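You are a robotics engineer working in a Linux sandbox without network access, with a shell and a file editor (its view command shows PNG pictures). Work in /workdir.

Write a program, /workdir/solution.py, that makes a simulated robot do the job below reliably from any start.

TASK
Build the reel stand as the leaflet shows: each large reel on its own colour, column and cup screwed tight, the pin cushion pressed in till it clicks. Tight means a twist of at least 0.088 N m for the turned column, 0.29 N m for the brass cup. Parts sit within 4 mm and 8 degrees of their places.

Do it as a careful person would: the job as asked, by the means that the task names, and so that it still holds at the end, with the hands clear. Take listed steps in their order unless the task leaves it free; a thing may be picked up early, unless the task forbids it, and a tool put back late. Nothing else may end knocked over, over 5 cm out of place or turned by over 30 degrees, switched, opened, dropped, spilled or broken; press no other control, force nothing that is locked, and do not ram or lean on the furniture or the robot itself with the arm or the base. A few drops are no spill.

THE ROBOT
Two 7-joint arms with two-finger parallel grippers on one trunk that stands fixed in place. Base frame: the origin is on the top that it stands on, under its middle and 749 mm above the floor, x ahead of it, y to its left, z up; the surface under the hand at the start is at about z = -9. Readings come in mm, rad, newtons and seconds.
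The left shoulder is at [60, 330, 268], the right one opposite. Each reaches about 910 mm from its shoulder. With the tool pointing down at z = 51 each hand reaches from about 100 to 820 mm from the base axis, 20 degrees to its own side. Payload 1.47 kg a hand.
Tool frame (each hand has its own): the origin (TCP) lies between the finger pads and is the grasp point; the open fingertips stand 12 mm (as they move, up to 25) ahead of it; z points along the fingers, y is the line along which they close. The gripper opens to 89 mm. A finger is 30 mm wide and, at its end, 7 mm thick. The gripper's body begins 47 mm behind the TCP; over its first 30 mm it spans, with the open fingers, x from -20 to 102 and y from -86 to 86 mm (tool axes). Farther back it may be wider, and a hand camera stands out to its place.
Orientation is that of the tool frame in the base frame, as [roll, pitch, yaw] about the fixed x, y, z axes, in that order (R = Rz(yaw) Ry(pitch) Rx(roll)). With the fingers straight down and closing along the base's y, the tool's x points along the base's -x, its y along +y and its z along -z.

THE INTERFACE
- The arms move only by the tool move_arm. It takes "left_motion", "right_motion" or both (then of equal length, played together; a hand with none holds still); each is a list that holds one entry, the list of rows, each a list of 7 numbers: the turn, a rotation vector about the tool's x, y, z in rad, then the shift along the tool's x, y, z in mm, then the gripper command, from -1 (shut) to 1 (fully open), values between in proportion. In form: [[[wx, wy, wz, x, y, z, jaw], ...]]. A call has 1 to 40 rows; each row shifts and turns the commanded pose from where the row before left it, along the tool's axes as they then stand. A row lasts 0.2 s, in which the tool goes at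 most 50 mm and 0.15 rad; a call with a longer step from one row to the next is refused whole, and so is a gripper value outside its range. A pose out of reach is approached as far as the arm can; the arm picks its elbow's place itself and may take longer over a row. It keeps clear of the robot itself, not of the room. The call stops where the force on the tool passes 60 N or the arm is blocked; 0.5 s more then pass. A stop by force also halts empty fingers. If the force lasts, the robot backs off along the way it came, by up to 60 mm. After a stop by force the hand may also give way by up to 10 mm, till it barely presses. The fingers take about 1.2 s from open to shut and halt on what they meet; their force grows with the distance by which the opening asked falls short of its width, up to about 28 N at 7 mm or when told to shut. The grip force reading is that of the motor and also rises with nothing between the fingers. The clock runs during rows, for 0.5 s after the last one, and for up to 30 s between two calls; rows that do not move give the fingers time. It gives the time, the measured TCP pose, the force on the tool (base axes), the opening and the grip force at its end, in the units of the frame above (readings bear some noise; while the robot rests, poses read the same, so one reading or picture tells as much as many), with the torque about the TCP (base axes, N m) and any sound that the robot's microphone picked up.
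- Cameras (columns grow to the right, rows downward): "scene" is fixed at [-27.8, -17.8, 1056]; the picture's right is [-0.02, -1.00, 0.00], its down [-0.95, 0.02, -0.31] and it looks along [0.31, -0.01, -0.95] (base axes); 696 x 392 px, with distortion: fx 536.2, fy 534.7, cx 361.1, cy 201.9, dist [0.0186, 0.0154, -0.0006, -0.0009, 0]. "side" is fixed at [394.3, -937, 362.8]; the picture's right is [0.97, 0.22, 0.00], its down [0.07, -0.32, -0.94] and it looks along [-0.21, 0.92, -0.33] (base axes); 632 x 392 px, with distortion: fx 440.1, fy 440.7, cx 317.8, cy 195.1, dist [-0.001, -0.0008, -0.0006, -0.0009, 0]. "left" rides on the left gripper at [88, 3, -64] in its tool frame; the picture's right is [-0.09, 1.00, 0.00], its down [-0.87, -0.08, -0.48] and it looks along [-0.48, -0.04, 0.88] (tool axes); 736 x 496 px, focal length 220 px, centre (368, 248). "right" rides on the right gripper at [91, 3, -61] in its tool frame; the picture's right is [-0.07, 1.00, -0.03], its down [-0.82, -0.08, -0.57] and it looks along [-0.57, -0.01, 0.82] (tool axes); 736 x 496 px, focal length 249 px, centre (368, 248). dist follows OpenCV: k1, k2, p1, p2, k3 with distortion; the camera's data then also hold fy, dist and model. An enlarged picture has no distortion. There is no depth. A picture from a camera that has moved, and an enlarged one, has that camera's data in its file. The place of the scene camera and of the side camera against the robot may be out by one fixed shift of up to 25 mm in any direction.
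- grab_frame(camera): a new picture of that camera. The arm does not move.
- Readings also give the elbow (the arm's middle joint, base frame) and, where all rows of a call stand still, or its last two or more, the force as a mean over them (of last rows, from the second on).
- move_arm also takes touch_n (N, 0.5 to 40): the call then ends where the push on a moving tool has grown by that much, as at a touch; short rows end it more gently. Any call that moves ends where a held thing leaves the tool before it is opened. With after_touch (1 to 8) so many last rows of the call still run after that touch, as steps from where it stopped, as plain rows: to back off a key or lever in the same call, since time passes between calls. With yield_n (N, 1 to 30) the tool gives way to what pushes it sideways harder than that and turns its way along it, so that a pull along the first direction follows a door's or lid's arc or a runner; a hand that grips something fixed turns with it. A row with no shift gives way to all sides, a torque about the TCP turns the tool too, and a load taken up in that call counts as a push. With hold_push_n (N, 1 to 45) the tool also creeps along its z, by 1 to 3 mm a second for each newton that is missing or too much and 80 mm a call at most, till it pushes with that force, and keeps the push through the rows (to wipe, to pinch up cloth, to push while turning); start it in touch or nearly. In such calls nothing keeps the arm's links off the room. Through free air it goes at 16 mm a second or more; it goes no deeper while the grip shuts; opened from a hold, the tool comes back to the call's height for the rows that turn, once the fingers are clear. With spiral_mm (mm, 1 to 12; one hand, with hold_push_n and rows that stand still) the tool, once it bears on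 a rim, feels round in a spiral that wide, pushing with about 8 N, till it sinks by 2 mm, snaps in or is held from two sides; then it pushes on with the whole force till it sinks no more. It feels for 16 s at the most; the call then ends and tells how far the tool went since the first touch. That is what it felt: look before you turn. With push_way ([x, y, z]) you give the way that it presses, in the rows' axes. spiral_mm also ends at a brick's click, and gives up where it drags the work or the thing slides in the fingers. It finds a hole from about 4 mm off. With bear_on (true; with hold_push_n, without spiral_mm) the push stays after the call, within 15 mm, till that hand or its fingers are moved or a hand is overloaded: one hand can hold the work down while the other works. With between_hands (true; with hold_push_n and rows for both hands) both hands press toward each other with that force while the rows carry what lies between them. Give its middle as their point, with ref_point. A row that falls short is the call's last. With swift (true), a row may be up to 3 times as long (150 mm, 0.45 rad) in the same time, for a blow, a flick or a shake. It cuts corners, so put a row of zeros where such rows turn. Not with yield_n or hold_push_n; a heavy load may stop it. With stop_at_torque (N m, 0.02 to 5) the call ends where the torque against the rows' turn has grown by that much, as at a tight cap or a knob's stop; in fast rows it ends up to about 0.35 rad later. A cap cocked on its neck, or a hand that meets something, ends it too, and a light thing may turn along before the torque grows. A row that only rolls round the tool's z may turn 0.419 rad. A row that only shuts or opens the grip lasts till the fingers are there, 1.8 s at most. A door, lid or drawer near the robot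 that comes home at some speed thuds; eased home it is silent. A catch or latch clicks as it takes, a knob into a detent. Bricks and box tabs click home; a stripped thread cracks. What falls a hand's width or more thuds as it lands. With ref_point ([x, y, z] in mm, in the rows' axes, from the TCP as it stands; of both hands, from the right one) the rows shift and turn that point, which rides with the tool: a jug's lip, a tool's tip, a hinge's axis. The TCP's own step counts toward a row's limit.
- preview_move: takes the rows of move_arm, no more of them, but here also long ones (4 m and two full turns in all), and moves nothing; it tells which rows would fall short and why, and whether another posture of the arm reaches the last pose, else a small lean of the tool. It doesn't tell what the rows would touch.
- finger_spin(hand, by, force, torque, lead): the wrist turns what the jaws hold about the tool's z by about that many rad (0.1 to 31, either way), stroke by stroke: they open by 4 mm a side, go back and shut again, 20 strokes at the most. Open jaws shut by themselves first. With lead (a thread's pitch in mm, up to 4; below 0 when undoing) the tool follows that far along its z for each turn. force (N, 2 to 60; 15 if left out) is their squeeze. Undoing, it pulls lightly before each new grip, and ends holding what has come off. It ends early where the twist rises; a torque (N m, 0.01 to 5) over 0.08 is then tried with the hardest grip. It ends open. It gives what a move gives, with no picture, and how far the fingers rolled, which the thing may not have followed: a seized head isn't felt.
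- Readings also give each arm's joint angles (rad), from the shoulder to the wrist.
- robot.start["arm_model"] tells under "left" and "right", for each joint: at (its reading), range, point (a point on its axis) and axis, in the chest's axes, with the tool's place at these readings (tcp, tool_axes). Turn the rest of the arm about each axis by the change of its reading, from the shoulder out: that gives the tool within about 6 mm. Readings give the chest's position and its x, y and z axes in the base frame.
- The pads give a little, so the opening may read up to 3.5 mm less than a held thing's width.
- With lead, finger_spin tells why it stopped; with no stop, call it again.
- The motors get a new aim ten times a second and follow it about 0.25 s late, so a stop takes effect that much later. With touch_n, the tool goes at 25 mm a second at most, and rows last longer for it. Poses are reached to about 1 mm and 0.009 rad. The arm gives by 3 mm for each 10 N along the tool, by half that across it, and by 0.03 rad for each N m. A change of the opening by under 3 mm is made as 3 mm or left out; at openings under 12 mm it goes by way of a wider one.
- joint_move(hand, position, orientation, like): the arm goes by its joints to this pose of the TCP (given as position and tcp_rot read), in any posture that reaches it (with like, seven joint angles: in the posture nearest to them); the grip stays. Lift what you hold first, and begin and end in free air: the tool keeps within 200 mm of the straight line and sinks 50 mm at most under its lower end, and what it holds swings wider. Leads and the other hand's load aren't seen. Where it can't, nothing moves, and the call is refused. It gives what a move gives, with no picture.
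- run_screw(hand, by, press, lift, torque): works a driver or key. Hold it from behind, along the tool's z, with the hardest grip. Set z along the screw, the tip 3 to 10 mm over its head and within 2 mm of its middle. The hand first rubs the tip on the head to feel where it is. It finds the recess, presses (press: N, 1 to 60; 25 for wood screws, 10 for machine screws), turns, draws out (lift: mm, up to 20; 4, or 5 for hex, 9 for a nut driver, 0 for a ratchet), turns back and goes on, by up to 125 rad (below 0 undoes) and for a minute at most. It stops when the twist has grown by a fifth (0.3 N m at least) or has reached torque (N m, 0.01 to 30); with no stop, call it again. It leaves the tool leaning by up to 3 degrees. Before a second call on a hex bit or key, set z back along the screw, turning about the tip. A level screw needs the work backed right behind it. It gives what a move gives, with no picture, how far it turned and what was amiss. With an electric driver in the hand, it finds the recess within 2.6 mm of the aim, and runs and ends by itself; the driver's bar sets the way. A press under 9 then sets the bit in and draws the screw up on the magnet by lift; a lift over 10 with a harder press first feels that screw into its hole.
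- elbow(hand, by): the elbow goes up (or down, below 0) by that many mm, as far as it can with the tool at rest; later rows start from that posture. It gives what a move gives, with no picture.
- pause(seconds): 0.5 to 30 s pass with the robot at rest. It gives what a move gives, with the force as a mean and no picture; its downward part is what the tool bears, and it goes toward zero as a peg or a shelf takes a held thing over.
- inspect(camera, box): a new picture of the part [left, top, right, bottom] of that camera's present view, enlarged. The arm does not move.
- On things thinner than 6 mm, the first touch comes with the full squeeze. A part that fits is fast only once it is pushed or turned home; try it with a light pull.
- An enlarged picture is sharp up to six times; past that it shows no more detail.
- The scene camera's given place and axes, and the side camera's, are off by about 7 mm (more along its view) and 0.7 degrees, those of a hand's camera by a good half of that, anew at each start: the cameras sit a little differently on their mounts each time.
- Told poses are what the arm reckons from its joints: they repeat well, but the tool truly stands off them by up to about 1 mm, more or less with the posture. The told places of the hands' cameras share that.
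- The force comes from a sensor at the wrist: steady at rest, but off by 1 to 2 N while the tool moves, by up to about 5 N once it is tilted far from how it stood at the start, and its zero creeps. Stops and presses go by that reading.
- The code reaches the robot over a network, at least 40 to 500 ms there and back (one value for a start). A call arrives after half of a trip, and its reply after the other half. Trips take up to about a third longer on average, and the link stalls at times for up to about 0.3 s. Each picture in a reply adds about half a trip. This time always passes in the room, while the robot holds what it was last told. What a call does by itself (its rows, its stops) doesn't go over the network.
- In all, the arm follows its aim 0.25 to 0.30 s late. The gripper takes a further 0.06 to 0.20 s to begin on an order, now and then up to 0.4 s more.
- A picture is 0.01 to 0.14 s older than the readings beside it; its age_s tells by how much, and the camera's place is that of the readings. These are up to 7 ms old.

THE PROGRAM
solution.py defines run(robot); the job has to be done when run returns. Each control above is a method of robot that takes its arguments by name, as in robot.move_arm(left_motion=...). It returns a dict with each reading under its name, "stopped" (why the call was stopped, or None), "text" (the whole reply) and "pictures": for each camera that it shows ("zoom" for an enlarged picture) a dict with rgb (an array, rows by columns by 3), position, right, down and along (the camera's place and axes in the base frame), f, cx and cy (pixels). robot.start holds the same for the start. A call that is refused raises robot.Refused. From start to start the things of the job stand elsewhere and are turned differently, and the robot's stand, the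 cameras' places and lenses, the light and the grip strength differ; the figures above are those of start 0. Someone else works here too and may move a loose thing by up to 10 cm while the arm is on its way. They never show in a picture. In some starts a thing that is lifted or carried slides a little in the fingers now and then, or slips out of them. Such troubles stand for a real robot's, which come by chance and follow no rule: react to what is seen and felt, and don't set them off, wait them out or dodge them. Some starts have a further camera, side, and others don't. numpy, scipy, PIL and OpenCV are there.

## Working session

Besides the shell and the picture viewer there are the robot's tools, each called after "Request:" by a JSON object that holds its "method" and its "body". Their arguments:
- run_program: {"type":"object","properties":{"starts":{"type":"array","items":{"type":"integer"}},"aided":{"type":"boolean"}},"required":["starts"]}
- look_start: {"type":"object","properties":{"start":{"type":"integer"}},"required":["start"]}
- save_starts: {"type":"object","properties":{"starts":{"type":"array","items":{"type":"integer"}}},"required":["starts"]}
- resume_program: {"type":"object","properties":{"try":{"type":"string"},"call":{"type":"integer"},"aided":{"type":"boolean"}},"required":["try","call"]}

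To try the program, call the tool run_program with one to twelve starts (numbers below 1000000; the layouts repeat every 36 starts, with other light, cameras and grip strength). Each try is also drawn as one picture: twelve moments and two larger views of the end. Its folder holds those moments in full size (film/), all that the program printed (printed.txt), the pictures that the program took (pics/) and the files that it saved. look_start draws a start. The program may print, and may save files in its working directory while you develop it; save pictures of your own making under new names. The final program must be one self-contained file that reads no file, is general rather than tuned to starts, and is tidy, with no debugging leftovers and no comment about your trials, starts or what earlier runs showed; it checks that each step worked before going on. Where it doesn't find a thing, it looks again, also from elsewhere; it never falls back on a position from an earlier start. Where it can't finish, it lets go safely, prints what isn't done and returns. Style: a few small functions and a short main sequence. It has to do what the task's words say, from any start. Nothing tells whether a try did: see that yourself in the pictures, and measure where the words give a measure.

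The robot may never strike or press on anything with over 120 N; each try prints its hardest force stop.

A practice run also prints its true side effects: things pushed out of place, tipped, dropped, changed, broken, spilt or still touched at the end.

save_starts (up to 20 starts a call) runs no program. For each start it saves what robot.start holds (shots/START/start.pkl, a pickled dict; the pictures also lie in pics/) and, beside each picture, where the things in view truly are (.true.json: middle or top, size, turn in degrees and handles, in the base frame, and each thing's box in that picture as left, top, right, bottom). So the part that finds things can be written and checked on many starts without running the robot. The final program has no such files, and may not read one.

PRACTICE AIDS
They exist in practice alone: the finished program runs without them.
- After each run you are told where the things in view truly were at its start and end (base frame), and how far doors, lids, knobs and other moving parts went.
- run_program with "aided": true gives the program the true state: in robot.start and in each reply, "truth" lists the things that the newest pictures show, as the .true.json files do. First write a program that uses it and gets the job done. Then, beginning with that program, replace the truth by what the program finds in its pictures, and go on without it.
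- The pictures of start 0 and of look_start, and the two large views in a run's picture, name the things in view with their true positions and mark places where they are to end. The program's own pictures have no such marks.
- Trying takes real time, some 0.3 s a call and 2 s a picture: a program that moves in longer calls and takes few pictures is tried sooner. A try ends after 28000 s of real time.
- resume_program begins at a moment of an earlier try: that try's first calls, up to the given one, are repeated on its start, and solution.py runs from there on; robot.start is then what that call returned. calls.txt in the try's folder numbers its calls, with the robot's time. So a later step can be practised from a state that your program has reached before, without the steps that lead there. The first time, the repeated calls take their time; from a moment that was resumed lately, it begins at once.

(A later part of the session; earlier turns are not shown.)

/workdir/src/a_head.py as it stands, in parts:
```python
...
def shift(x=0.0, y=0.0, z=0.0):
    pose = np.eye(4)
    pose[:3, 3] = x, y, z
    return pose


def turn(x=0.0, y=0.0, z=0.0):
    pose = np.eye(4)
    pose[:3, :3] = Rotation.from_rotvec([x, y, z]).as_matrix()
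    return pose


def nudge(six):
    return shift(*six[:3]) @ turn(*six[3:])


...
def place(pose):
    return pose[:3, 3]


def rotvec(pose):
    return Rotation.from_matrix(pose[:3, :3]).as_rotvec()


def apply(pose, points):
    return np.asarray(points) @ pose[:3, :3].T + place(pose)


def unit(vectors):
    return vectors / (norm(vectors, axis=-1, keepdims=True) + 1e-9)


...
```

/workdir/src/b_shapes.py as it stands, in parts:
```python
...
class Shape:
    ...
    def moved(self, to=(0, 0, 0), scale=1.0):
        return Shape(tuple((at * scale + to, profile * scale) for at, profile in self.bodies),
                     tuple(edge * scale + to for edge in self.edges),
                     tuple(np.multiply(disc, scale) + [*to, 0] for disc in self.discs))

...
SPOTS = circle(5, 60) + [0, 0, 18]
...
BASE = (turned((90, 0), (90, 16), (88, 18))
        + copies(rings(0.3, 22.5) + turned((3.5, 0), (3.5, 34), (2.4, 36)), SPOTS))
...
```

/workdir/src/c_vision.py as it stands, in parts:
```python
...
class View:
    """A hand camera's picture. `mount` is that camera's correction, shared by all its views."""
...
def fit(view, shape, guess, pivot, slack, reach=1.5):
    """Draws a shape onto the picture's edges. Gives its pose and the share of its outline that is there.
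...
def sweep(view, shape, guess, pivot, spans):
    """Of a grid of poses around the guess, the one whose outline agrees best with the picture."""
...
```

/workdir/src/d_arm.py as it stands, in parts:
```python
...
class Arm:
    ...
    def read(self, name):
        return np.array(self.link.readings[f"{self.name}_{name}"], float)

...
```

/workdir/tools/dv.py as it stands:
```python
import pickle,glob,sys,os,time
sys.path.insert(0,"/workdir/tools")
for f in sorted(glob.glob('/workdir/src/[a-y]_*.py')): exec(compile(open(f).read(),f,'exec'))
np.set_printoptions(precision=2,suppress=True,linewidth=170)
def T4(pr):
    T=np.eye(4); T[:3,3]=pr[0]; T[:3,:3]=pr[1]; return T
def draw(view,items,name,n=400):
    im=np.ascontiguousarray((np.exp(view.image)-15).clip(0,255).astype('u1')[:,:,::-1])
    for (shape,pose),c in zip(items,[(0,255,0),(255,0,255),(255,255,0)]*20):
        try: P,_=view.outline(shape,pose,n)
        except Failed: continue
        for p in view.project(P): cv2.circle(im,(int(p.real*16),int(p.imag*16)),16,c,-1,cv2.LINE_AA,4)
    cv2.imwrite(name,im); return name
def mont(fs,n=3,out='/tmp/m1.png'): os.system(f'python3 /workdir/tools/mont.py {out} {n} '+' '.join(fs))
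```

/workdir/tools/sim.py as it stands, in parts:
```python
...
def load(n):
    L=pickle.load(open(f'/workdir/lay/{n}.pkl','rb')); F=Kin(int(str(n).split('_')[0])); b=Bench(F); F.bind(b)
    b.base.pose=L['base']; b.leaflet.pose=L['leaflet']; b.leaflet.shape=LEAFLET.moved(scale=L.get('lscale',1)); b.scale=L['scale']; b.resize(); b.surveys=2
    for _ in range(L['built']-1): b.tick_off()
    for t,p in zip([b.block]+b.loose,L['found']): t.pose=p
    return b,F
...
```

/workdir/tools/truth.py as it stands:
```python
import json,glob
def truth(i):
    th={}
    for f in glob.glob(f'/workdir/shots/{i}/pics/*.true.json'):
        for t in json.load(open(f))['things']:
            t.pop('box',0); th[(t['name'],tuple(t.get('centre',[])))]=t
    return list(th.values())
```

```bash
cd /workdir && grep -H "calibrated" runs/02*/log.txt | sed 's/runs.//; s/.log.txt//' | cut -c1-200; ls runs/027_start209/pics | head -80 | tr '\n' ' '
```

```text
020_start144:92 calibrated s 191.6 [266.8  66.3  -8.8   0.    0.  167.5] mount [ 0.8  6.   2.2  0.1 -0.3  0.1] [ 3.1  3.2 -7.1 -0.2  0.3 -0.2] res 0.54 views 14.0
020_start145:92 calibrated s 179.7 [ 261.6   64.5   -0.9   -0.    -0.  -174.5] mount [-0.9 -0.8 -2.6  0.3 -0.3 -0.4] [ 2.8  6.3  1.1 -0.1  0.1  0.1] res 0.60 views 14.0
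020_start146:86 calibrated s 172.8 [377.5 118.7  -2.1   0.    0.  103.1] mount [ 0.1  1.2 -4.   0.3  0.2  0.2] [ 1.9  1.  -7.5 -0.2 -0.1 -0.1] res 1.05 views 13.0
020_start149:92 calibrated s 178.9 [ 284.6   54.2   -3.2   -0.    -0.  -167.6] mount [-2.9  1.4  5.5 -0.  -0.4  0. ] [-0.6 -1.5 -2.4  0.  -0.6 -0.6] res 0.85 views 14.0
020_start150:91 calibrated s 183.1 [ 302.2   23.6   -7.2   -0.    -0.  -164. ] mount [-0.9  2.  -0.5  0.3  0.4 -0. ] [ 0.9 -9.6 -9.3  0.2 -0.6 -0.1] res 0.58 views 14.0
020_start151:91 calibrated s 178.4 [ 314.8 -105.1   -0.5    0.     0.   175.3] mount [-1.2  3.  -1.8 -0.3 -0.2 -0.1] [ 4.4  4.3  2.9 -0.1  0.2  0.2] res 1.43 views 14.0
020_start152:92 calibrated s 177.3 [ 307.6  -29.3   -1.9   -0.    -0.  -173.1] mount [ 1.6  3.1  4.5  0.4 -0.7  0. ] [ 2.3  0.  -4.9 -0.4 -0.3  0. ] res 2.19 views 14.0
020_start153:92 calibrated s 171.5 [258.1  39.4  -2.6   0.    0.  175.1] mount [-1.8  6.   0.5 -0.   0.2 -0.1] [ 4.4  0.7  0.6 -0.4  0.1  0.1] res 0.65 views 14.0
020_start154:93 calibrated s 173.1 [ 314.3   69.3   -3.    -0.    -0.  -107. ] mount [-2.3  3.5 -4.  -0.1 -0.2 -0.5] [ 1.1 -1.   6.8 -0.  -0.1  0.2] res 0.53 views 14.0
020_start156:91 calibrated s 192.6 [278.3 111.7  -0.3   0.    0.  174. ] mount [ 1.2  4.  -6.6 -0.1 -0.1  0.1] [ 2.6 -2.3 -2.5 -0.1  0.  -0.1] res 0.65 views 14.0
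020_start157:93 calibrated s 174.5 [ 290.    92.8   -0.1   -0.    -0.  -168.8] mount [-0.3  3.3 -1.9 -0.1 -0.1 -0.1] [ 1.5 -2.1  6.8 -0.4  0.1  0.2] res 1.16 views 14.0
024_start148:87 calibrated s 183.8 [182.2 132.6  -4.9   0.    0.   64. ] mount [ 1.2 -1.4  0.2  0.2  0.3  0.1] [ 1.5 -2.5  0.3  0.2 -0.4 -0.1] res 0.83 views 12.0
024_start158:96 calibrated s 185.5 [287.8 -27.9  -6.1   0.    0.  168.9] mount [-3.6  2.8  6.   0.2 -0.1 -0.1] [ 2.3  2.1  2.3  0.  -0.2 -0.1] res 1.22 views 14.0
024_start159:93 calibrated s 177.3 [348.8  55.7  -0.5   0.    0.  167.9] mount [-0.   0.2 -1.3 -0.2 -0.   0.2] [ 3.8 -0.3 -6.   0.2  0.1 -0. ] res 0.96 views 14.0
024_start160:92 calibrated s 184.3 [253.6 -67.8  -3.9   0.    0.  101.5] mount [ 0.3  6.3  4.2  0.1 -0.2 -0. ] [ 0.5 -0.4 -2.4 -0.2  0.1  0.1] res 0.68 views 14.0
024_start161:92 calibrated s 183.7 [326.9  17.6  -7.3   0.    0.  174.2] mount [-0.6  3.1  4.   0.5  0.3 -0.3] [ 3.9 -3.7 -1.8 -0.  -0.   0. ] res 1.57 views 14.0
024_start162:85 calibrated s 182.3 [ 246.2  176.4   -3.5   -0.    -0.  -178.4] mount [-3.4  0.   2.6 -0.3 -0.  -0.2] [ 3.1  3.7  1.7 -0.2  0.2  0. ] res 0.91 views 13.0
024_start163:183 calibrated s 188.7 [214.   42.2  -0.8   0.    0.   16.7] mount [-5.2 -6.3  4.2  0.4  0.4  0.1] [-3.3 -0.1  3.2 -0.2  0.2 -0. ] res 2.75 views 14.0
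024_start164:89 calibrated s 167.2 [193.1 144.7  -4.2   0.    0.  104.1] mount [ 0.6 -1.7  6.3  0.4 -0.   0. ] [ 3.4  1.8 -6.6  0.1  0.4  0.1] res 0.49 views 13.0
024_start165:92 calibrated s 192.4 [309.4 -30.7  -9.9   0.    0.  178.4] mount [-1.7  3.1  2.2 -0.1 -0.1  0.5] [-3.8 -1.4  1.7 -0.5  0.1 -0.3] res 1.58 views 14.0
024_start166:94 calibrated s 187.5 [ 272.2  -41.    -9.1   -0.    -0.  -162.8] mount [ 1.4 -0.7 -1.2 -0.1  0.3  0.3] [-4.  -0.9  3.5 -0.1  0.1  0. ] res 1.35 views 14.0
025_start11:92 calibrated s 170.7 [303.9  24.  -10.2   0.    0.  151. ] mount [-0.2 -1.7  1.  -0.5 -0.2 -0.1] [ 3.9 -0.6 -3.9 -0.1  0.1  0. ] res 1.33 views 14.0
025_start23:92 calibrated s 179.3 [318.9   6.1  -3.9   0.    0.  174.1] mount [ 0.5 -0.7 -0.5 -0.3 -0.4 -0.3] [ 4.1  2.6 -0.  -0.1 -0.1  0. ] res 1.48 views 14.0
025_start26:95 calibrated s 172.3 [ 294.6   87.5   -3.    -0.    -0.  -175.9] mount [-0.4  0.8 -0.6 -0.3 -0.3 -0. ] [ 1.4  0.7  3.  -0.2  0.4  0.1] res 0.56 views 14.0
025_start27:91 calibrated s 187.8 [255.2 122.   -2.2   0.    0.  -12.4] mount [ 2.1 -1.2  3.4  0.1 -0.2  0.5] [ 1.9  0.7 -2.3 -0.2  0.3 -0.5] res 0.44 views 14.0
025_start28:91 calibrated s 187.0 [269.8  60.   -1.    0.    0.  172.9] mount [ 1.  -2.  -2.1 -0.   0.  -0.1] [-0.6 -0.2 -0.9 -0.1  0.1  0.4] res 0.56 views 14.0
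026_start24:92 calibrated s 167.4 [268.2 -90.   -2.9   0.    0.  164.8] mount [-0.3  1.4 -2.8  0.1  0.2 -0.1] [ 0.8 -0.9 -1.8 -0.4 -0.4  0.1] res 0.70 views 14.0
026_start25:90 calibrated s 193.5 [313.8  11.3  -6.1   0.    0.  175.7] mount [ 2.4 -3.8  4.8  0.  -0.3 -0. ] [ 1.3 -0.5  4.2 -0.4 -0.  -0.2] res 1.03 views 14.0
026_start29:93 calibrated s 178.6 [273.6  69.6   0.8   0.    0.   31. ] mount [0.  2.7 4.4 0.2 0.4 0.4] [ 1.   1.5  5.5 -0.1  0.1 -0.1] res 0.93 views 14.0
026_start31:92 calibrated s 169.4 [253.9  21.1  -1.7   0.    0.    6. ] mount [ 2.2 -0.1  4.1 -0.   0.5  0.1] [-2.9 -1.6  0.3 -0.2 -0.2 -0.1] res 1.04 views 14.0
026_start32:88 calibrated s 179.7 [279.5 170.2  -7.8  -0.   -0.  -96.6] mount [ 1.6 -1.8 -8.1  0.1 -0.2 -0.3] [-1.4 -1.   6.9 -0.6  0.  -0.1] res 2.00 views 14.0
026_start33:94 calibrated s 177.2 [271.  -72.9  -1.4   0.    0.  169.6] mount [-1.3 -0.   7.5 -0.2  0.1  0.4] [ 2.3  3.4 -1.9 -0.3 -0.1 -0.3] res 0.40 views 14.0
026_start34:84 calibrated s 190.1 [319.3 165.    0.1   0.    0.  178.2] mount [ 1.1  1.8  6.2  0.2 -0.3 -0.5] [-0.3  3.9 -4.3 -0.1 -0.4 -0.2] res 0.48 views 12.0
026_start35:92 calibrated s 181.3 [295.4   8.5  -0.5   0.    0.  177.5] mount [ 2.9  3.5 -3.4  0.3 -0.4 -0.1] [ 0.9  4.2  3.9  0.1 -0.  -0.2] res 0.75 views 14.0
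027_start184:91 calibrated s 183.7 [181.9 132.   -5.3   0.    0.   64. ] mount [-4.1 -1.4  4.   0.4  0.  -0.1] [-2.4 -0.4 -0.5  0.3 -0.1  0.1] res [4.6 8.2] views 11.0
027_start198:97 calibrated s 181.9 [ 246.4  176.    -3.3   -0.    -0.  -178.1] mount [ 0.5  0.8 -0.5 -0.4  0.3 -0.2] [ 2.4 -1.5  2.6  0.1 -0.1  0.2] res [3.7 5.9] views 13.0
027_start200:94 calibrated s 165.7 [193.7 144.7  -4.6   0.    0.  103.9] mount [-2.7  2.9  0.9 -0.3  0.  -0.1] [ 3.2  1.9 -1.5  0.1 -0.   0.1] res [ 5.  11.2] views 12.0
027_start204:103 calibrated s 168.1 [268.  -89.6  -3.1   0.    0.  164.9] mount [-1.   3.3 -0.2 -0.1 -0.1 -0.3] [ 2.7  2.7 -0.5 -0.6 -0.2  0.1] res [4.6 7.8] views 14.0
027_start209:483 calibrated s 178.4 [273.4  69.4  -0.3   0.    0.   31.2] mount [-1.9  5.3 -3.  -0.   0.2 -0.3] [ 1.4  0.2 -3.2 -0.   0.4  0.3] res [13.4 28.3] views 14.0
027_start210:97 calibrated s 188.0 [ 233.  -126.3   -2.7    0.     0.   136.5] mount [-1.7 -1.6  3.5  0.   0.3 -0.3] [ 1.6  1.9  3.7 -0.2  0.2  0.1] res [ 6.6 14.5] views 14.0
027_start213:98 calibrated s 177.0 [271.6 -73.2  -1.4   0.    0.  169.5] mount [-4.9  8.4  5.9  0.1  0.3  0. ] [-1.9  4.3 -4.6  0.4 -0.1 -0. ] res [11.  17.8] views 14.0
027_start215:97 calibrated s 181.4 [295.2   7.8  -0.6   0.    0.  177.7] mount [-1.1  0.9  4.2 -0.1 -0.3 -0.4] [ 1.3 -0.7  8.4 -0.4 -0.1 -0.1] res [ 7.8 12.6] views 14.0
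000_left.json 000_left.png 000_right.json 000_right.png 000_scene.json 000_scene.png 000_side.json 000_side.png 001_left.json 001_left.png 002_right.json 002_right.png 023_zoom.json 023_zoom.png 026_zoom.json 026_zoom.png 030_zoom.json 030_zoom.png 034_zoom.json 034_zoom.png 044_zoom.json 044_zoom.png 047_zoom.json 047_zoom.png 051_zoom.json 051_zoom.png 055_zoom.json 055_zoom.png 064_zoom.json 064_zoom.png 069_zoom.json 069_zoom.png 074_zoom.json 074_zoom.png 077_zoom.json 077_zoom.png 082_zoom.json 082_zoom.png 085_zoom.json 085_zoom.png 089_zoom.json 089_zoom.png 100_zoom.json 100_zoom.png 104_zoom.json 104_zoom.png 107_zoom.json 107_zoom.png 1088_zoom.json 1088_zoom.png 1089_zoom.json 1089_zoom.png 1090_left.json 1090_left.png 1091_left.json 1091_left.png 1095_zoom.json 1095_zoom.png 1105_left.json 1105_left.png 1106_zoom.json 1106_zoom.png 1113_zoom.json 1113_zoom.png 1114_zoom.json 1114_zoom.png 1115_left.json 1115_left.png 1119_zoom.json 1119_zoom.png 1129_left.json 1129_left.png 112_zoom.json 112_zoom.png 1130_zoom.json 1130_zoom.png 1135_zoom.json 1135_zoom.png 1136_left.json 1136_left.png 
```

```bash
cd /workdir && cat runs/027_start209/pics/064_zoom.json; echo; cat tools/tfind.py | head -40; ls runs/027_start213/pics | grep zoom.png | sort -n | head -24 | tr '\n' ' '; cat tools/sim.py
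```

```text
{"position": [334.1, -1.1, 468.4], "right": [-0.7113, -0.7028, 0.0083], "down": [-0.6203, 0.6331, 0.4631], "along": [-0.3307, 0.3242, -0.8863], "f": 1070.7, "cx": 400.4, "cy": 598.0, "age_s": 0.035}
exec(open('/workdir/tools/off.py').read())
_fk,_rate=find_kind,rate
def rate(b,V,t,g): r=_rate(b,V,t,g); R.append(r); return r
def find_kind(b,V,ch,group,likely,th):
    R.clear(); _fk(b,V,ch,group,likely,th); name=group[0].name
    o=[];seen=[]
    for q,p in sorted(R,key=lambda r:-r[0]):
        m=apply(p,[0,0,group[0].height/2])
        if any(norm(m-x)<15 for x in seen): continue
        seen.append(m)
        if T:
            nt=min(T,key=lambda t:norm(m[:2]-t['centre'][:2])); d=norm(m[:2]-nt['centre'][:2])
            ok=KEY[name] in nt['name'] and d<4 or name in('cup','cushion') and d>25 and q>.75 or name=='block' and 'pin' in nt['name'] and d<22 or len(o)==len(group)
        else: ok=not th
        o.append('%.0f'%(100*q)+('' if ok else '(%d,%d,%d)'%tuple(m))+('L' if p[2,2]<.9 else ''))
        if len(o)>len(group): break
    out.append(name[:5]+' '+' '.join(o[:-1])+' > '+o[-1])
for f in sys.argv[1:]:
    D=pickle.load(open(f,'rb')); T=D.get('truth'); V=[mkview(d) for d in D['views']]; b=mkbench(D); out=[]; R=[]; t0=time.time()
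    for _ in range(D.get('built',1)-1): b.built.append(b.loose.pop(0))
    b.set_stand(b.base,b.base.pose); b.misses=D.get('misses',[])
    for t,p in zip([b.block]+b.loose,D.get('before',[])): t.pose=p
    if b.leaflet.pose is None: find_leaflet(b,V)
    find_parts(b,V); print(f[-13:-4],'%.0fs'%(time.time()-t0),' | '.join(out),flush=True)
if os.environ.get('RSS'):
    import resource; print('rss',resource.getrusage(resource.RUSAGE_SELF).ru_maxrss//1024)
023_zoom.png 026_zoom.png 030_zoom.png 033_zoom.png 042_zoom.png 045_zoom.png 049_zoom.png 052_zoom.png 062_zoom.png 066_zoom.png 069_zoom.png 074_zoom.png 078_zoom.png 082_zoom.png 085_zoom.png 095_zoom.png 099_zoom.png 102_zoom.png 106_zoom.png 109_zoom.png 113_zoom.png 117_zoom.png 126_zoom.png 155_zoom.png # kinematics-only run of the whole job on saved layouts
exec(open('/workdir/tools/off.py').read())
class Kin(Fake):
    def bind(s,b): s.arms={a.name:a for a in b.arms}; s.ext=[]; s.b=b
    def at(s,a,j,gap=None):
        T=a.chain(j)[0]; gap=a.read('opening') if gap is None else gap
        s.ext.append(max(a.limbs(j)[:,1].max()+55,apply(T,a.hull(gap))[:,1].max()))
        return {a.name+'_position':place(T),a.name+'_tcp_rot':Rotation.from_matrix(T[:3,:3]).as_euler('xyz'),a.name+'_joint angles':j,a.name+'_opening':gap,'text':'snap','stopped':None}
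    def joint_move(s,hand,like,**k):
        a=s.arms[hand]
        for j in np.linspace(a.read('joint angles'),like,8): r=s.at(a,j)
        return r
    def preview_move(s,**k): return dict(text='')
    def move_arm(s,**k):
        a=s.arms['left' if 'left_motion' in k else 'right']; T=a.pose; j=a.read('joint angles')
        for row in k[a.name+'_motion'][0]: T=T@shift(*row[3:6])@turn(*row[:3])
        assert a.converge(j,T,-1)
        return s.at(a,j,a.gap or None)
def load(n):
    L=pickle.load(open(f'/workdir/lay/{n}.pkl','rb')); F=Kin(int(str(n).split('_')[0])); b=Bench(F); F.bind(b)
    b.base.pose=L['base']; b.leaflet.pose=L['leaflet']; b.leaflet.shape=LEAFLET.moved(scale=L.get('lscale',1)); b.scale=L['scale']; b.resize(); b.surveys=2
    for _ in range(L['built']-1): b.tick_off()
    for t,p in zip([b.block]+b.loose,L['found']): t.pose=p
    return b,F
locate=lambda b,a,t:t.pose
def take(arm,goal,width): arm.grip(width+14); arm.move(goal); arm.grip(width)
def screw(b,part,*a):
    tool,width=grasp(part,0); arm,g=reach_over(b,part,tool,width+14); return arm
def press_home(b,part,told): return reach_over(b,part,shift(z=part.height+TIP),0)[0]
def check_seated(*a): pass
def survey(b): raise KeyboardInterrupt
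_hover=hover
def hover(b,options,what):
    r=_hover(b,options,what); c=next(o[0] for o in options if o[2] is r[1])
    if c>float(os.environ.get('C',12)): out.append('%s %s (%d,%d) c%.0f/%d%s'%(what.replace('the ',''),r[0].name[0],*place(r[1])[:2],c,sum(o[0]<np.inf for o in options),' l%.1f'%r[3] if len(r)>3 and r[3] is not None else ''))
    return r
def simulate(n,b,F):
    global out; out=[]; t0=time.time()
    for arm in b.arms: arm.move(shift(min(0,420-arm.pose[0,3]),0,max(0,410-arm.pose[2,3]))@arm.pose)
    clear_hands(b); e0=max(F.ext); F.ext.clear(); ymax=max(t.middle[1] for t in b.loose if t.pose is not None)
    while b.loose:
        p=b.loose[0]; m=None if p.pose is None else p.middle[:2].round()
        try: add_part(b,p)
        except KeyboardInterrupt:
            out.append(f'FAIL {p.name} {m}')
            for a in b.arms: a.load=None
        except Failed as e: out.append(f'FAIL2 {e}')
        b.tick_off()
        if '_' in str(n): break
    print(n,'%.0fs'%(time.time()-t0),'ext %.0f %.0f y %.0f b %.0f |'%(e0,max(F.ext or [0]),ymax,b.base.pose[1,3]),'; '.join(out),flush=True)
if __name__=='__main__' and 'sim.py' in sys.argv[0]:
    for n in sys.argv[1:]: simulate(n,*load(n))
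```

```bash
cd /workdir && cat tools/off.py; cat > tools/cal1.py <<'EOF'
# collects the base sightings of earlier runs
exec(open('/workdir/tools/off.py').read())
import glob, json, re
from PIL import Image
os.makedirs('/workdir/cal',exist_ok=True)
for d in sys.argv[1:]:
    L=[l for l in open(d+'/log.txt') if 'calibrated' in l]
    if not L: continue
    n=int(L[0].split()[0]); v=[float(x) for x in re.findall(r'-?\d+\.\d*',L[0])]
    scale=v[0]/180; pose0=shift(*v[1:4])@turn(z=np.radians(v[6])); shape=BASE.moved(scale=scale); cnt=int(v[-1])
    files=sorted(glob.glob(d+'/pics/*_zoom.json'),key=lambda f:int(os.path.basename(f).split('_')[0]))
    fails=sum('FAILED in calibrate' in l for l in open(d+'/log.txt'))
    files=files[(8+cnt)*fails+8:][:cnt]; S=[]
    for f in files:
        P=json.load(open(f)); P['rgb']=np.array(Image.open(f[:-4]+'png').convert('RGB')); view=View(P,np.eye(4))
        pose=sweep(view,shape,pose0,pose0,(15,15,0,0,0,0.06)); pose,q=fit(view,shape,pose,pose,(9,9,9,.03,.03,.1),8)
        S.append((view.told,inv(view.pose)@pose,q,f))
    pickle.dump(dict(S=S,scale=scale,pose=pose0),open('/workdir/cal/'+d.split('start')[-1]+'.pkl','wb'))
    print(d,np.round([s[2] for s in S],2).tolist(),flush=True)
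EOF
export OMP_NUM_THREADS=1; ls -d runs/02[4567]* | xargs -P2 -n8 python3 tools/cal1.py
```

```text
# offline bench from saved survey data
exec(open('/workdir/tools/dv.py').read())
from truth import truth
KEY={'tier':'tier','block':'block','cup':'cup','large reel':'large','small reel':'small','cushion':'cushion','column':'column','pin':'brass pin'}
def mkview(d):
    v=View.__new__(View); v.__dict__.update(d); v.image=np.float32(v.image); v.screens=[]; v.fields={}; v.hand=[(Shape(*s),p) for s,p in d.get('hand',[])]; return v
def mkbench(D):
    b=Bench.__new__(Bench); b.base,b.block=Thing('base',BASE,pose=D['base']),Thing('block',BLOCK); b.leaflet=Thing('leaflet',LEAFLET,pose=D.get('leaflet')); b.feet=Thing('robot',ROBOT_FEET,pose=np.eye(4))
    b.scale=D['scale']; b.built=[b.base]; b.misses=[]; b.surveys=int(os.environ.get("SV",2)); b.loose=parts_list(); b.resize(); return b
class Fake:
    Refused=KeyError
    def __init__(s,n): s.start=pickle.load(open(f'/workdir/shots/{n%36}/start.pkl','rb'))
    def grab_frame(s,camera): return s.start
def fullbench(D,n,key='found'):
    b=Bench(Fake(n)); b.base.pose=D['base']; b.leaflet.pose=D['leaflet']; b.scale=D['scale']; b.resize(); b.surveys=2
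    for _ in range(D['built']-1): b.tick_off()
    for t,p in zip([b.block]+b.loose,D[key]): t.pose=p
    return b
runs/024_start148 [0.93, 0.93, 0.88, 0.9, 0.9, 0.9, 0.88, 0.91, 0.89, 0.9, 0.88, 0.9]
runs/024_start165 [0.9, 0.91, 0.86, 0.88, 0.87, 0.88, 0.88, 0.92, 0.9, 0.89, 0.88, 0.87, 0.88, 0.87]
runs/024_start158 [0.89, 0.91, 0.85, 0.86, 0.88, 0.85, 0.86, 0.91, 0.87, 0.87, 0.86, 0.83, 0.86, 0.86]
runs/024_start166 [0.92, 0.92, 0.86, 0.89, 0.9, 0.89, 0.87, 0.9, 0.89, 0.91, 0.89, 0.89, 0.86, 0.88]
runs/024_start159 [0.91, 0.91, 0.87, 0.87, 0.87, 0.85, 0.88, 0.91, 0.89, 0.9, 0.86, 0.87, 0.87, 0.87]
runs/025_start11 [0.89, 0.92, 0.88, 0.87, 0.88, 0.86, 0.88, 0.9, 0.88, 0.89, 0.85, 0.86, 0.87, 0.88]
runs/024_start160 [0.93, 0.91, 0.9, 0.89, 0.89, 0.9, 0.89, 0.91, 0.92, 0.9, 0.91, 0.89, 0.89, 0.9]
runs/025_start23 [0.92, 0.92, 0.87, 0.89, 0.89, 0.88, 0.87, 0.9, 0.89, 0.88, 0.86, 0.85, 0.88, 0.88]
runs/024_start161 [0.9, 0.9, 0.87, 0.86, 0.88, 0.88, 0.88, 0.89, 0.88, 0.88, 0.87, 0.87, 0.87, 0.87]
runs/025_start26 [0.92, 0.92, 0.88, 0.86, 0.88, 0.87, 0.88, 0.91, 0.89, 0.89, 0.86, 0.87, 0.87, 0.89]
runs/024_start162 [0.89, 0.92, 0.89, 0.89, 0.89, 0.89, 0.88, 0.91, 0.89, 0.9, 0.87, 0.87, 0.87]
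runs/025_start27 [0.9, 0.9, 0.87, 0.87, 0.86, 0.86, 0.88, 0.89, 0.88, 0.86, 0.86, 0.87, 0.87, 0.89]
runs/024_start163 [0.91, 0.93, 0.87, 0.86, 0.89, 0.88, 0.87, 0.91, 0.88, 0.88, 0.86, 0.86, 0.87, 0.87]
runs/025_start28 [0.91, 0.92, 0.87, 0.88, 0.89, 0.9, 0.9, 0.91, 0.89, 0.88, 0.87, 0.88, 0.87, 0.86]
runs/024_start164 [0.92, 0.94, 0.9, 0.88, 0.87, 0.88, 0.88, 0.91, 0.86, 0.89, 0.87, 0.87, 0.91]
runs/026_start24 [0.91, 0.92, 0.88, 0.9, 0.88, 0.87, 0.86, 0.9, 0.88, 0.88, 0.86, 0.86, 0.87, 0.88]
runs/026_start34 [0.89, 0.9, 0.87, 0.87, 0.88, 0.87, 0.88, 0.89, 0.89, 0.89, 0.86, 0.87]
runs/026_start25 [0.91, 0.91, 0.87, 0.88, 0.87, 0.89, 0.88, 0.91, 0.9, 0.88, 0.89, 0.88, 0.88, 0.89]
runs/026_start35 [0.91, 0.93, 0.87, 0.87, 0.88, 0.87, 0.89, 0.9, 0.88, 0.88, 0.86, 0.87, 0.87, 0.86]
runs/026_start29 [0.9, 0.92, 0.9, 0.87, 0.91, 0.89, 0.88, 0.9, 0.89, 0.88, 0.89, 0.88, 0.88, 0.89]
runs/027_start184 [0.9, 0.92, 0.86, 0.89, 0.85, 0.87, 0.9, 0.89, 0.89, 0.85, 0.88]
runs/026_start31 [0.9, 0.92, 0.87, 0.88, 0.88, 0.87, 0.88, 0.89, 0.88, 0.9, 0.86, 0.86, 0.86, 0.87]
runs/027_start198 [0.9, 0.9, 0.87, 0.87, 0.88, 0.89, 0.88, 0.92, 0.89, 0.89, 0.89, 0.87, 0.89]
runs/027_start200 [0.91, 0.93, 0.86, 0.89, 0.87, 0.88, 0.92, 0.88, 0.89, 0.88, 0.86, 0.9]
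runs/026_start32 [0.91, 0.92, 0.89, 0.88, 0.87, 0.87, 0.89, 0.92, 0.89, 0.88, 0.87, 0.89, 0.88, 0.87]
runs/026_start33 [0.91, 0.93, 0.88, 0.86, 0.89, 0.86, 0.87, 0.9, 0.9, 0.89, 0.87, 0.87, 0.87, 0.89]
runs/027_start204 [0.9, 0.92, 0.87, 0.85, 0.88, 0.85, 0.87, 0.89, 0.88, 0.88, 0.85, 0.87, 0.86, 0.87]
runs/027_start209 [0.9, 0.93, 0.89, 0.88, 0.89, 0.87, 0.87, 0.9, 0.88, 0.89, 0.89, 0.88, 0.87, 0.89]
runs/027_start213 [0.9, 0.89, 0.87, 0.88, 0.89, 0.88, 0.88, 0.91, 0.89, 0.9, 0.88, 0.87, 0.88, 0.89]
runs/027_start210 [0.9, 0.92, 0.87, 0.86, 0.88, 0.88, 0.86, 0.89, 0.89, 0.89, 0.87, 0.88, 0.88, 0.85]
runs/027_start215 [0.9, 0.91, 0.88, 0.87, 0.87, 0.89, 0.88, 0.9, 0.89, 0.89, 0.89, 0.88, 0.89, 0.87]
```

```bash
cd /workdir && cat > tools/cal2.py <<'EOF'
exec(open('/workdir/tools/off.py').read())
import glob
np.set_printoptions(precision=1,suppress=True,linewidth=200)
def split(D):
    S=D['S']; z=[s[0][2,3] for s in S]; k=[i for i in range(1,len(S)) if z[i]>z[i-1]+60 and z[i]>300][0]
    return [S[:k],S[k:]]
def solve(D,extra=0):
    G=split(D)
    def rays(x):
        out=[]
        for a,own in enumerate(G):
            base=D['pose']@shift(*x[:3])@turn(z=x[3]); mount=x[5+6*a:11+6*a]
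            if extra: base=base@nudge(x[17+6*a:23+6*a])
            spots=apply(base,SPOTS*x[4])
            out+=[400*(unit(apply(inv(t@nudge(mount)),spots))-unit(apply(seen,SPOTS*D['scale']))) for t,seen,*_ in own]
        return np.array(out)
    def misses(x): return np.r_[rays(x).ravel(),np.ravel(x[5:17].reshape(2,6)/np.repeat([4,.007],3)),np.ravel(x[17:].reshape(-1,6)/np.repeat([.7,.002],3))]
    r=least_squares(misses,np.r_[np.zeros(4),D['scale'],np.zeros(12+12*extra)],loss='soft_l1',f_scale=.5)
    return r.x,rays(r.x),G
if 'cal2' in sys.argv[0]:
  for n in sys.argv[1:] or sorted(os.path.basename(f)[:-4] for f in glob.glob('/workdir/cal/*.pkl')):
    D=pickle.load(open(f'/workdir/cal/{n}.pkl','rb')); o=[]
    for e in (0,1):
        x,R,G=solve(D,e); o.append('%.2f %.2f'%tuple(np.percentile(abs(R),[90,100])))
        if len(sys.argv)>1:
            print('mounts',x[5:8],np.degrees(x[8:11]),x[11:14],np.degrees(x[14:17]),x[17:].reshape(-1,6)*[1,1,1,57,57,57])
            base=D['pose']@shift(*x[:3])@turn(z=x[3]); i=0
            for a,own in enumerate(G):
                for t,seen,q,f in own:
                    T=t@nudge(x[5+6*a:11+6*a])@seen; print('  ',a,os.path.basename(f),'ray',R[i].mean(0),'sd %.2f'%R[i].std(0).mean(),'seen',place(T)-place(base),np.degrees(rotvec(T@inv(base)))); i+=1
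    print(n,*o,sep='  |  ')
EOF
python3 tools/cal2.py; python3 tools/cal2.py 209 213
```

```text
11  |  0.94 1.86  |  0.24 0.45
148  |  0.45 0.94  |  0.27 0.58
158  |  0.37 1.35  |  0.37 0.91
159  |  0.51 1.16  |  0.31 0.49
160  |  0.36 0.71  |  0.20 0.37
161  |  0.73 1.64  |  0.53 1.11
162  |  0.54 1.02  |  0.26 0.42
163  |  1.18 3.24  |  0.53 1.81
164  |  0.29 0.47  |  0.23 0.37
165  |  1.13 1.89  |  0.44 0.81
166  |  0.88 1.39  |  0.30 0.76
184  |  0.45 0.74  |  0.41 0.70
198  |  0.35 0.59  |  0.14 0.36
200  |  0.49 1.19  |  0.38 0.81
204  |  0.45 0.77  |  0.32 0.75
209  |  1.43 2.82  |  0.34 0.95
210  |  0.71 1.47  |  0.37 1.24
213  |  1.13 1.80  |  0.26 0.66
215  |  0.81 1.23  |  0.37 0.61
23  |  0.86 1.59  |  0.42 0.93
24  |  0.54 0.83  |  0.25 0.48
25  |  0.68 1.15  |  0.44 0.61
26  |  0.27 0.57  |  0.21 0.67
27  |  0.24 0.47  |  0.23 0.45
28  |  0.32 0.60  |  0.29 0.58
29  |  0.47 0.94  |  0.36 0.80
31  |  0.58 1.16  |  0.42 0.82
32  |  1.32 2.11  |  0.48 0.84
33  |  0.22 0.37  |  0.22 0.42
34  |  0.32 0.47  |  0.32 0.47
35  |  0.33 0.70  |  0.23 0.65
mounts [-1.9  5.3 -2.9] [-0.   0.2 -0.3] [ 1.5  0.2 -3.2] [-0.   0.4  0.4] []
   0 481_zoom.json ray [-0.2  0.1  0. ] sd 0.10 seen [-0.4  0.1 -2. ] [0.4 0.3 0.1]
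   0 486_zoom.json ray [ 0.9 -0.5 -0.1] sd 0.15 seen [ 1.1  0.7 -1.4] [ 0.8 -0.3  0.1]
   0 490_zoom.json ray [ 1.6 -0.6  0. ] sd 0.30 seen [ 0.7 -0.8 -0.1] [ 0.4 -0.7  0. ]
   0 493_zoom.json ray [1.2 0.2 0. ] sd 0.23 seen [ 0.6 -0.4 -0.7] [ 0.5 -0.5 -0. ]
   0 496_zoom.json ray [-0.3  2.1  0.3] sd 0.36 seen [ 0.9 -1.2 -0.2] [0.  0.3 0.1]
   0 499_zoom.json ray [-2.6  0.4 -0.1] sd 0.25 seen [ 1.  -1.4 -0.1] [-0.4 -0.2 -0.1]
   0 502_zoom.json ray [-1.2 -0.6 -0.1] sd 0.22 seen [ 0.7 -0.5  0.2] [-0.5 -0.4  0. ]
   1 512_zoom.json ray [-0.3  0.3  0.1] sd 0.09 seen [ 0.4 -0.  -1.2] [ 0.1 -0.2  0.1]
   1 516_zoom.json ray [ 0.3 -0.4 -0.2] sd 0.09 seen [-0.5  0.1 -0.4] [-0.4 -0.1  0. ]
   1 519_zoom.json ray [-0.2 -1.  -0.1] sd 0.13 seen [-0.4  0.5 -0.1] [ 0.2 -0.   0. ]
   1 522_zoom.json ray [ 0.6 -0.8 -0.1] sd 0.12 seen [-0.4  0.5  0.1] [ 0.2 -0.3  0. ]
   1 525_zoom.json ray [1.3 0.1 0. ] sd 0.21 seen [-0.6  0.4  0. ] [-0.1 -0.2  0.1]
   1 529_zoom.json ray [-0.1  1.4  0.3] sd 0.18 seen [-0.5  0.6  0.4] [-0.1 -0.7  0. ]
   1 533_zoom.json ray [-1.3  0.8  0.2] sd 0.32 seen [-0.7  0.6  0.3] [ 0.1 -0.3  0.1]
mounts [-2.   6.7 -0.6] [ 0.4  0.1 -0.4] [ 2.3  0.4 -1.4] [0.1 0.2 0.2] [[ 0.2 -0.9 -0.4 -0.  -0.  -0. ]
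 [-0.2  0.9  0.4 -0.  -0.   0. ]]
   0 481_zoom.json ray [0.2 0.2 0.1] sd 0.04 seen [ 0.6 -0.2 -3.8] [ 0.1 -0.1  0.1]
   0 486_zoom.json ray [ 0.1 -0.5 -0.1] sd 0.08 seen [ 1.3  0.5 -3.3] [ 0.4 -0.2  0.1]
   0 490_zoom.json ray [ 0.2 -0.   0. ] sd 0.11 seen [ 1.4 -0.7 -2. ] [ 0.3 -0.3  0. ]
   0 493_zoom.json ray [-0.3 -0.1 -0.1] sd 0.11 seen [ 0.5 -0.6 -2.6] [ 0.2 -0.3 -0. ]
   0 496_zoom.json ray [-0.   0.2  0. ] sd 0.07 seen [ 0.1 -0.1 -1.8] [-0.2 -0.1  0.1]
   0 499_zoom.json ray [-0.7  0.  -0. ] sd 0.13 seen [ 1.1 -1.1 -2. ] [-0.2 -0.5 -0.1]
   0 502_zoom.json ray [0.5 0.1 0.1] sd 0.14 seen [ 0.4 -1.1 -1.6] [-0.1 -0.4  0. ]
   1 512_zoom.json ray [-0.2  0.   0. ] sd 0.03 seen [-0.8  0.2 -2.5] [ 0.3 -0.   0. ]
   1 516_zoom.json ray [ 0.2  0.  -0. ] sd 0.06 seen [-1.2  0.8 -1.8] [-0.2 -0.2 -0.1]
   1 519_zoom.json ray [ 0.1  0.1 -0. ] sd 0.11 seen [-0.8  1.4 -1.4] [ 0.3 -0.3 -0.1]
   1 522_zoom.json ray [-0.  0.  0.] sd 0.06 seen [-0.5  0.7 -1.4] [ 0.4 -0.4  0. ]
   1 525_zoom.json ray [ 0.1 -0.3 -0.1] sd 0.06 seen [-1.4 -0.5 -1.1] [ 0.  0. -0.]
   1 529_zoom.json ray [ 0.1 -0.   0. ] sd 0.07 seen [-0.7  0.6 -1.1] [-0.2 -0.5  0. ]
   1 533_zoom.json ray [-0.3  0.   0. ] sd 0.10 seen [-0.   0.9 -1.1] [-0.2 -0.3  0. ]
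209  |  1.43 2.82  |  0.34 0.95
mounts [-4.9  8.3  5.9] [0.1 0.3 0. ] [-1.9  4.3 -4.6] [ 0.4 -0.1 -0. ] []
   0 062_zoom.json ray [0.1 0.2 0.1] sd 0.02 seen [ 0.1 -0.1 -0.2] [0.2 0.3 0. ]
   0 066_zoom.json ray [-0.1 -0.4 -0.1] sd 0.04 seen [ 0.2  0.4 -0. ] [ 0.2 -0.1  0. ]
   0 069_zoom.json ray [-1.  -0.6 -0.1] sd 0.16 seen [0.4 0.4 0.1] [-0.   0.2  0. ]
   0 074_zoom.json ray [-0.5 -0.7 -0.2] sd 0.13 seen [0.3 0.5 0. ] [-0.2 -0.7  0. ]
   0 078_zoom.json ray [ 0.8  0.1 -0. ] sd 0.16 seen [ 0.3  0.5 -0.5] [0.  0.1 0. ]
   0 082_zoom.json ray [0.4 0.6 0.2] sd 0.11 seen [ 0.4  0.3 -0.1] [-0.1 -0.5 -0. ]
   0 085_zoom.json ray [0.1 1.3 0.3] sd 0.25 seen [ 0.4  0.6 -0.1] [-0.3 -0.6 -0. ]
   1 095_zoom.json ray [ 0.2 -0.1 -0. ] sd 0.06 seen [-0.1  0.2  0.6] [-0.  -0.6 -0. ]
   1 099_zoom.json ray [-0.7  0.2  0. ] sd 0.09 seen [ 0.1 -0.7  0.1] [ 0.2 -0.4 -0.1]
   1 102_zoom.json ray [-1.1  0.5 -0. ] sd 0.18 seen [-0.6 -0.4 -0.2] [-0.3  0.1  0. ]
   1 106_zoom.json ray [-0.8 -0.1 -0. ] sd 0.15 seen [-0.1 -0.4  0.2] [-0.3 -0.9 -0.1]
   1 109_zoom.json ray [ 0.1 -1.5 -0.2] sd 0.19 seen [-0.4 -0.2  0.8] [ 0.3  0.  -0.1]
   1 113_zoom.json ray [ 1.5 -0.2  0. ] sd 0.18 seen [-0.7 -0.6  0.5] [ 0.2 -0.2  0. ]
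   1 117_zoom.json ray [1.3 0.4 0. ] sd 0.22 seen [-0.4 -0.8  0.1] [-0.4  0.2  0. ]
mounts [-4.4  8.   5.9] [ 0.   0.2 -0. ] [-1.9  3.5 -4.9] [ 0.1 -0.1  0. ] [[-0.4 -0.6 -0.3  0.   0.   0. ]
 [ 0.4  0.6  0.3  0.   0.  -0. ]]
   0 062_zoom.json ray [0. 0. 0.] sd 0.02 seen [ 0.4  0.6 -0.4] [0.3 0.2 0. ]
   0 066_zoom.json ray [ 0.2 -0.1 -0. ] sd 0.04 seen [ 0.7  0.5 -0.2] [ 0.2 -0.2 -0. ]
   0 069_zoom.json ray [-0.1 -0.3 -0. ] sd 0.09 seen [ 0.5  0.5 -0.1] [-0.2  0.1  0. ]
   0 074_zoom.json ray [-0.2  0.1  0. ] sd 0.11 seen [ 0.5  0.5 -0.2] [-0.2 -0.8  0.1]
   0 078_zoom.json ray [0.  0.2 0. ] sd 0.07 seen [ 0.4  0.6 -0.6] [0.1 0.1 0. ]
   0 082_zoom.json ray [-0.1 -0.1 -0. ] sd 0.06 seen [ 0.4  0.4 -0.3] [-0.  -0.4  0. ]
   0 085_zoom.json ray [0.2 0.2 0.1] sd 0.16 seen [ 0.5  0.6 -0.3] [-0.3 -0.4 -0. ]
   1 095_zoom.json ray [ 0.  -0.2 -0.1] sd 0.05 seen [-0.5 -0.6  0.7] [-0.2 -0.5 -0. ]
   1 099_zoom.json ray [-0.2  0.2  0. ] sd 0.05 seen [-0.3 -0.6  0.2] [ 0.2 -0.2 -0.1]
   1 102_zoom.json ray [-0.1  0.  -0.1] sd 0.12 seen [-0.6 -0.4 -0.1] [-0.1  0.2  0. ]
   1 106_zoom.json ray [0.2 0.  0. ] sd 0.11 seen [-0.2 -0.4  0.3] [-0.2 -0.7 -0.1]
   1 109_zoom.json ray [-0.1 -0.2  0. ] sd 0.13 seen [-0.2 -0.2  1. ] [ 0.   0.1 -0.1]
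   1 113_zoom.json ray [0.1 0.  0. ] sd 0.05 seen [-0.5 -0.5  0.5] [ 0.  -0.3  0. ]
   1 117_zoom.json ray [-0.  0. -0.] sd 0.12 seen [-0.4 -0.6  0.2] [-0.4  0.   0. ]
213  |  1.13 1.80  |  0.26 0.66
```

```bash
cd /workdir && d=runs/027_start200; n=$(grep -n "done screw" $d/log.txt | head -1 | cut -d: -f1); sed -n "$((n-22)),$((n+26))p" $d/log.txt | cut -c1-170; echo; d=runs/027_start210; for n in $(grep -n "done screw" $d/log.txt | cut -d: -f1); do sed -n "$((n-12)),$((n+1))p" $d/log.txt | cut -c1-170; echo; done
```

```text
215       l p [194.2, 144.2, 89.9] j7 -1.695 F [-1.1, 1.0, 3.3] Tz 0.02 o 27.5 g 28.0  
216       l p [194.2, 144.1, 89.8] j7 -1.953 F [-0.7, 1.3, 3.6] Tz 0.01 o 27.5 g 27.7  
217       l p [194.3, 144.1, 89.7] j7 -2.213 F [-1.0, 1.3, 3.6] Tz 0.0 o 27.5 g 27.6  
218       l p [194.3, 144.0, 89.7] j7 -2.471 F [-1.6, 0.7, 3.5] Tz 0.01 o 27.5 g 27.5  
219       l p [194.3, 144.0, 89.6] j7 -2.728 F [-2.1, 2.7, 5.9] Tz 0.0 o 27.5 g 28.4  
219    stroke twist 0.03
225    took 27.2 of 27.6 off [-0.3 -0.3 -0. ]
226       l p [194.0, 143.7, 89.5] j7 1.7 F [-6.7, 3.3, 10.4] Tz -0.02 o 27.2 g 28.0  
227       l p [194.2, 144.1, 89.5] j7 1.44 F [-0.9, 0.7, 3.2] Tz 0.02 o 27.2 g 27.4  
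228       l p [194.1, 144.1, 89.5] j7 1.187 F [-0.7, 0.9, 2.7] Tz 0.01 o 27.2 g 27.4  
229       l p [194.3, 144.1, 89.4] j7 0.927 F [-2.4, 2.6, 3.2] Tz 0.0 o 27.2 g 27.8  
230       l p [194.5, 144.0, 89.3] j7 0.667 F [-0.9, 1.7, 3.1] Tz 0.0 o 27.2 g 27.5  
231       l p [194.6, 144.2, 89.3] j7 0.403 F [-2.0, 3.0, 6.1] Tz 0.01 o 27.2 g 28.0  
232       l p [194.7, 144.3, 89.2] j7 0.147 F [-0.9, 1.1, 3.2] Tz 0.0 o 27.2 g 28.1  
233       l p [194.7, 144.2, 89.1] j7 -0.108 F [1.7, 3.3, 3.2] Tz 0.01 o 27.2 g 27.6  
234       l p [194.8, 144.2, 89.1] j7 -0.368 F [1.5, 4.6, 6.4] Tz -0.02 o 27.2 g 27.6  
235       l p [194.8, 144.1, 89.0] j7 -0.632 F [1.5, 3.3, 3.5] Tz 0.0 o 27.2 g 28.2  
236       l p [195.0, 143.8, 89.0] j7 -0.892 F [-1.9, 1.9, 3.2] Tz 0.02 o 27.2 g 27.8  
237       l p [195.2, 143.9, 88.9] j7 -1.152 F [0.6, -0.1, 2.0] Tz 0.06 o 27.2 g 27.7  
238       l p [195.0, 143.8, 88.9] j7 -1.178 F [-2.5, 4.0, 12.0] Tz 0.02 o 27.2 g 27.6  
239       l p [194.3, 143.7, 88.5] j7 -1.44 F [0.8, 0.0, 0.0] Tz 0.22 o 27.2 g 27.8  
239    stroke twist 0.23
241   done screw
242 FAILED in locate the base is not where it was seen q 0.35
242 FAILED in look_at_stand the base is not where it was seen q 0.35
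242 FAILED in check_seated the base is not where it was seen q 0.35
249   done clear_hands
281    hues [0.5 0.2 0.4 0.8 0.7] next [4.2 4.4 4.1 6.7 4. ]
281 survey base [195.2 143.5  90. ] block [298 -84   5]; colum [195 144  63]; large [ 44 230  16]; large [18 79 16]; large [327  39  16]; large [347 205  16]; large [361 
287   hover the column left [195.2 143.5 142. ] tilt 0.00 rank 0 cost 4.6 of 2 ()
288    locate base l q 0.91 at [194.3 144.4  -4.6] moved [-1.   0.9] -0.0
292   hover the column left [194.3 144.4  93. ] tilt 0.00 rank 0 cost 6.9 of 2 ()
293    locate base l q 0.88 at [194.  144.1  -4.6] moved [-0.3 -0.3] -0.1
299    took 27.5 of 27.6 off [-0.3 -0.3  0.3]
300       l p [194.1, 144.0, 92.2] j7 2.62 F [-0.3, 0.3, 5.0] Tz 0.37 o 27.2 g 28.0  
300    stroke twist 0.36
302   done screw
303 FAILED in locate the base is not where it was seen q 0.39
303 FAILED in look_at_stand the base is not where it was seen q 0.39
303 FAILED in check_seated the base is not where it was seen q 0.39
309   done clear_hands
341    hues [1.  0.5 0.6 1.  0.6] next [4.8 4.9 4.1 6.8 3.9]
341 survey base [195.9 144.5  77.8] block [298 -84   5]; colum [196 145  63]; large [ 43 231  16]; large [18 80 16]; large [327  39  16]; large [347 205  16]; large [361 
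344   hover the column right [195.9 144.5 142. ] tilt 0.00 rank 0 cost 4.8 of 2 ()
345    locate base r q 0.89 at [195.3 144.8  -4.6] moved [-0.6  0.2] -0.0
348   hover the column right [195.3 144.8  93. ] tilt 0.00 rank 0 cost 7.7 of 2 ()
349    locate base r q 0.88 at [195.2 144.7  -4.6] moved [-0.1 -0. ] 0.1
351     ['right hand out of reach, approached as far as the arm can: row 5 (row 5: the arm would meet the other arm; short by 0.0 mm and 0.07 rad)']
355    took 27.2 of 27.6 off [-0.  -0.2 -0. ]

230       r p [233.5, -125.1, 100.9] j7 0.616 F [-4.0, -2.8, 2.7] Tz 0.0 o 30.7 g 28.1  
231       r p [233.8, -125.1, 100.8] j7 0.878 F [-3.2, -2.9, 2.7] Tz 0.0 o 30.7 g 27.9  
232       r p [233.9, -125.1, 100.7] j7 1.145 F [-1.7, 1.3, 0.3] Tz -0.02 o 30.7 g 27.9  
233       r p [234.2, -125.0, 100.6] j7 1.412 F [-1.7, -3.3, 4.4] Tz -0.01 o 30.7 g 28.6  
234       r p [234.4, -124.8, 100.4] j7 1.679 F [-1.1, -1.2, 3.5] Tz 0.01 o 30.7 g 27.7  
235       r p [234.5, -124.8, 100.4] j7 1.941 F [-0.5, -1.3, 3.7] Tz 0.0 o 30.7 g 28.3  
236       r p [234.7, -124.9, 100.3] j7 2.21 F [-0.6, -0.8, 3.8] Tz 0.02 o 30.7 g 27.6  
237       r p [234.8, -125.0, 100.2] j7 2.471 F [-0.4, -1.5, 3.8] Tz 0.09 o 30.7 g 27.4  
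238       r p [234.9, -124.9, 100.2] j7 2.505 F [-2.3, -3.7, 9.4] Tz 0.08 o 30.7 g 28.1  
239       r p [234.9, -125.0, 100.2] j7 2.541 F [-2.5, -3.9, 9.5] Tz 0.09 o 30.7 g 28.0  
240       r p [234.9, -125.0, 100.2] j7 2.56 F [-1.3, -3.3, 6.2] Tz 0.54 o 30.7 g 27.9  
240    stroke twist 0.54
242   done screw
243    locate base r q 0.86 at [ 234.1 -125.4   -2.7] moved [1.1 0.7] -0.5

538       r p [240.2, -123.2, 161.1] j7 0.927 F [-0.9, -1.7, 3.4] Tz 0.03 o 45.1 g 27.4  
539       r p [240.2, -123.3, 161.0] j7 1.182 F [-1.2, -1.2, 3.4] Tz 0.03 o 45.1 g 27.2  
540       r p [240.2, -123.2, 160.9] j7 1.436 F [-0.8, -1.9, 3.9] Tz 0.03 o 45.1 g 27.0  
541       r p [240.3, -123.2, 160.9] j7 1.7 F [-1.0, -2.0, 3.7] Tz 0.03 o 45.1 g 27.4  
542       r p [240.3, -123.2, 160.8] j7 1.957 F [-1.8, -1.8, 3.5] Tz 0.02 o 45.1 g 27.5  
543       r p [240.3, -123.2, 160.7] j7 2.217 F [-1.1, -1.6, 3.7] Tz 0.03 o 45.1 g 27.0  
544       r p [240.3, -123.2, 160.7] j7 2.482 F [-0.9, -1.3, 3.6] Tz 0.03 o 45.1 g 27.0  
545       r p [240.3, -123.2, 160.6] j7 2.744 F [-1.4, -1.8, 3.8] Tz 0.18 o 45.1 g 27.4  
545    stroke twist 0.16999999999999998
551    took 45.1 of 46.0 off [ 0.  -0.   0.1]
552       r p [240.3, -123.2, 160.5] j7 -1.716 F [-1.6, -3.4, 7.8] Tz 0.6 o 45.1 g 26.9  
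552    stroke twist 0.61
554   done screw
555    locate tier r q 0.92 at [ 240.2 -122.1   91.3] moved [5.2 2.4] -4.7

752    hold small reel TRUE small white  d [0.5 0.5 0.3] tilt 0 x [ 0.7  0.7 -0. ]
753    locate tier r q 0.89 at [ 240.1 -123.1   91.3] moved [-0.3 -1.1] 0.3
756       r p [274.4, -92.4, 145.0] j7 -0.393 F [-0.2, -0.6, 0.2] Tz 0.0 o 25.2 g 28.4   touch
758    inserted [ 0.4  0.2 -0.9]
759    locate tier r q 0.82 at [ 239.9 -122.8   91.3] moved [-0.2  0.2] -2.1
761    seated small reel q 0.95 [ 1.6 -1.   0.3 -1.3] TRUE small white  d [-0.2  1.4 -0.6] tilt 0
761 PART cushion t 1144.5 cpu 121
764   hover the cup right [ 239.9 -122.8  167. ] tilt 0.00 rank 0 cost 3.8 of 2 ()
765    locate tier r q 0.89 at [ 241.2 -122.7   91.3] moved [1.3 0.1] 1.5
771    took 45.6 of 46.0 off [ 0.  -0.7 -0. ]
772       r p [241.3, -122.1, 167.0] j7 -2.108 F [-0.4, -2.3, 4.7] Tz 0.62 o 45.6 g 27.5  
772    stroke twist 0.63
774   done screw
777   hover the cushion right [443.7  69.6  33.3] tilt 0.00 rank 0 cost 3.3 of 339 (0,)
```

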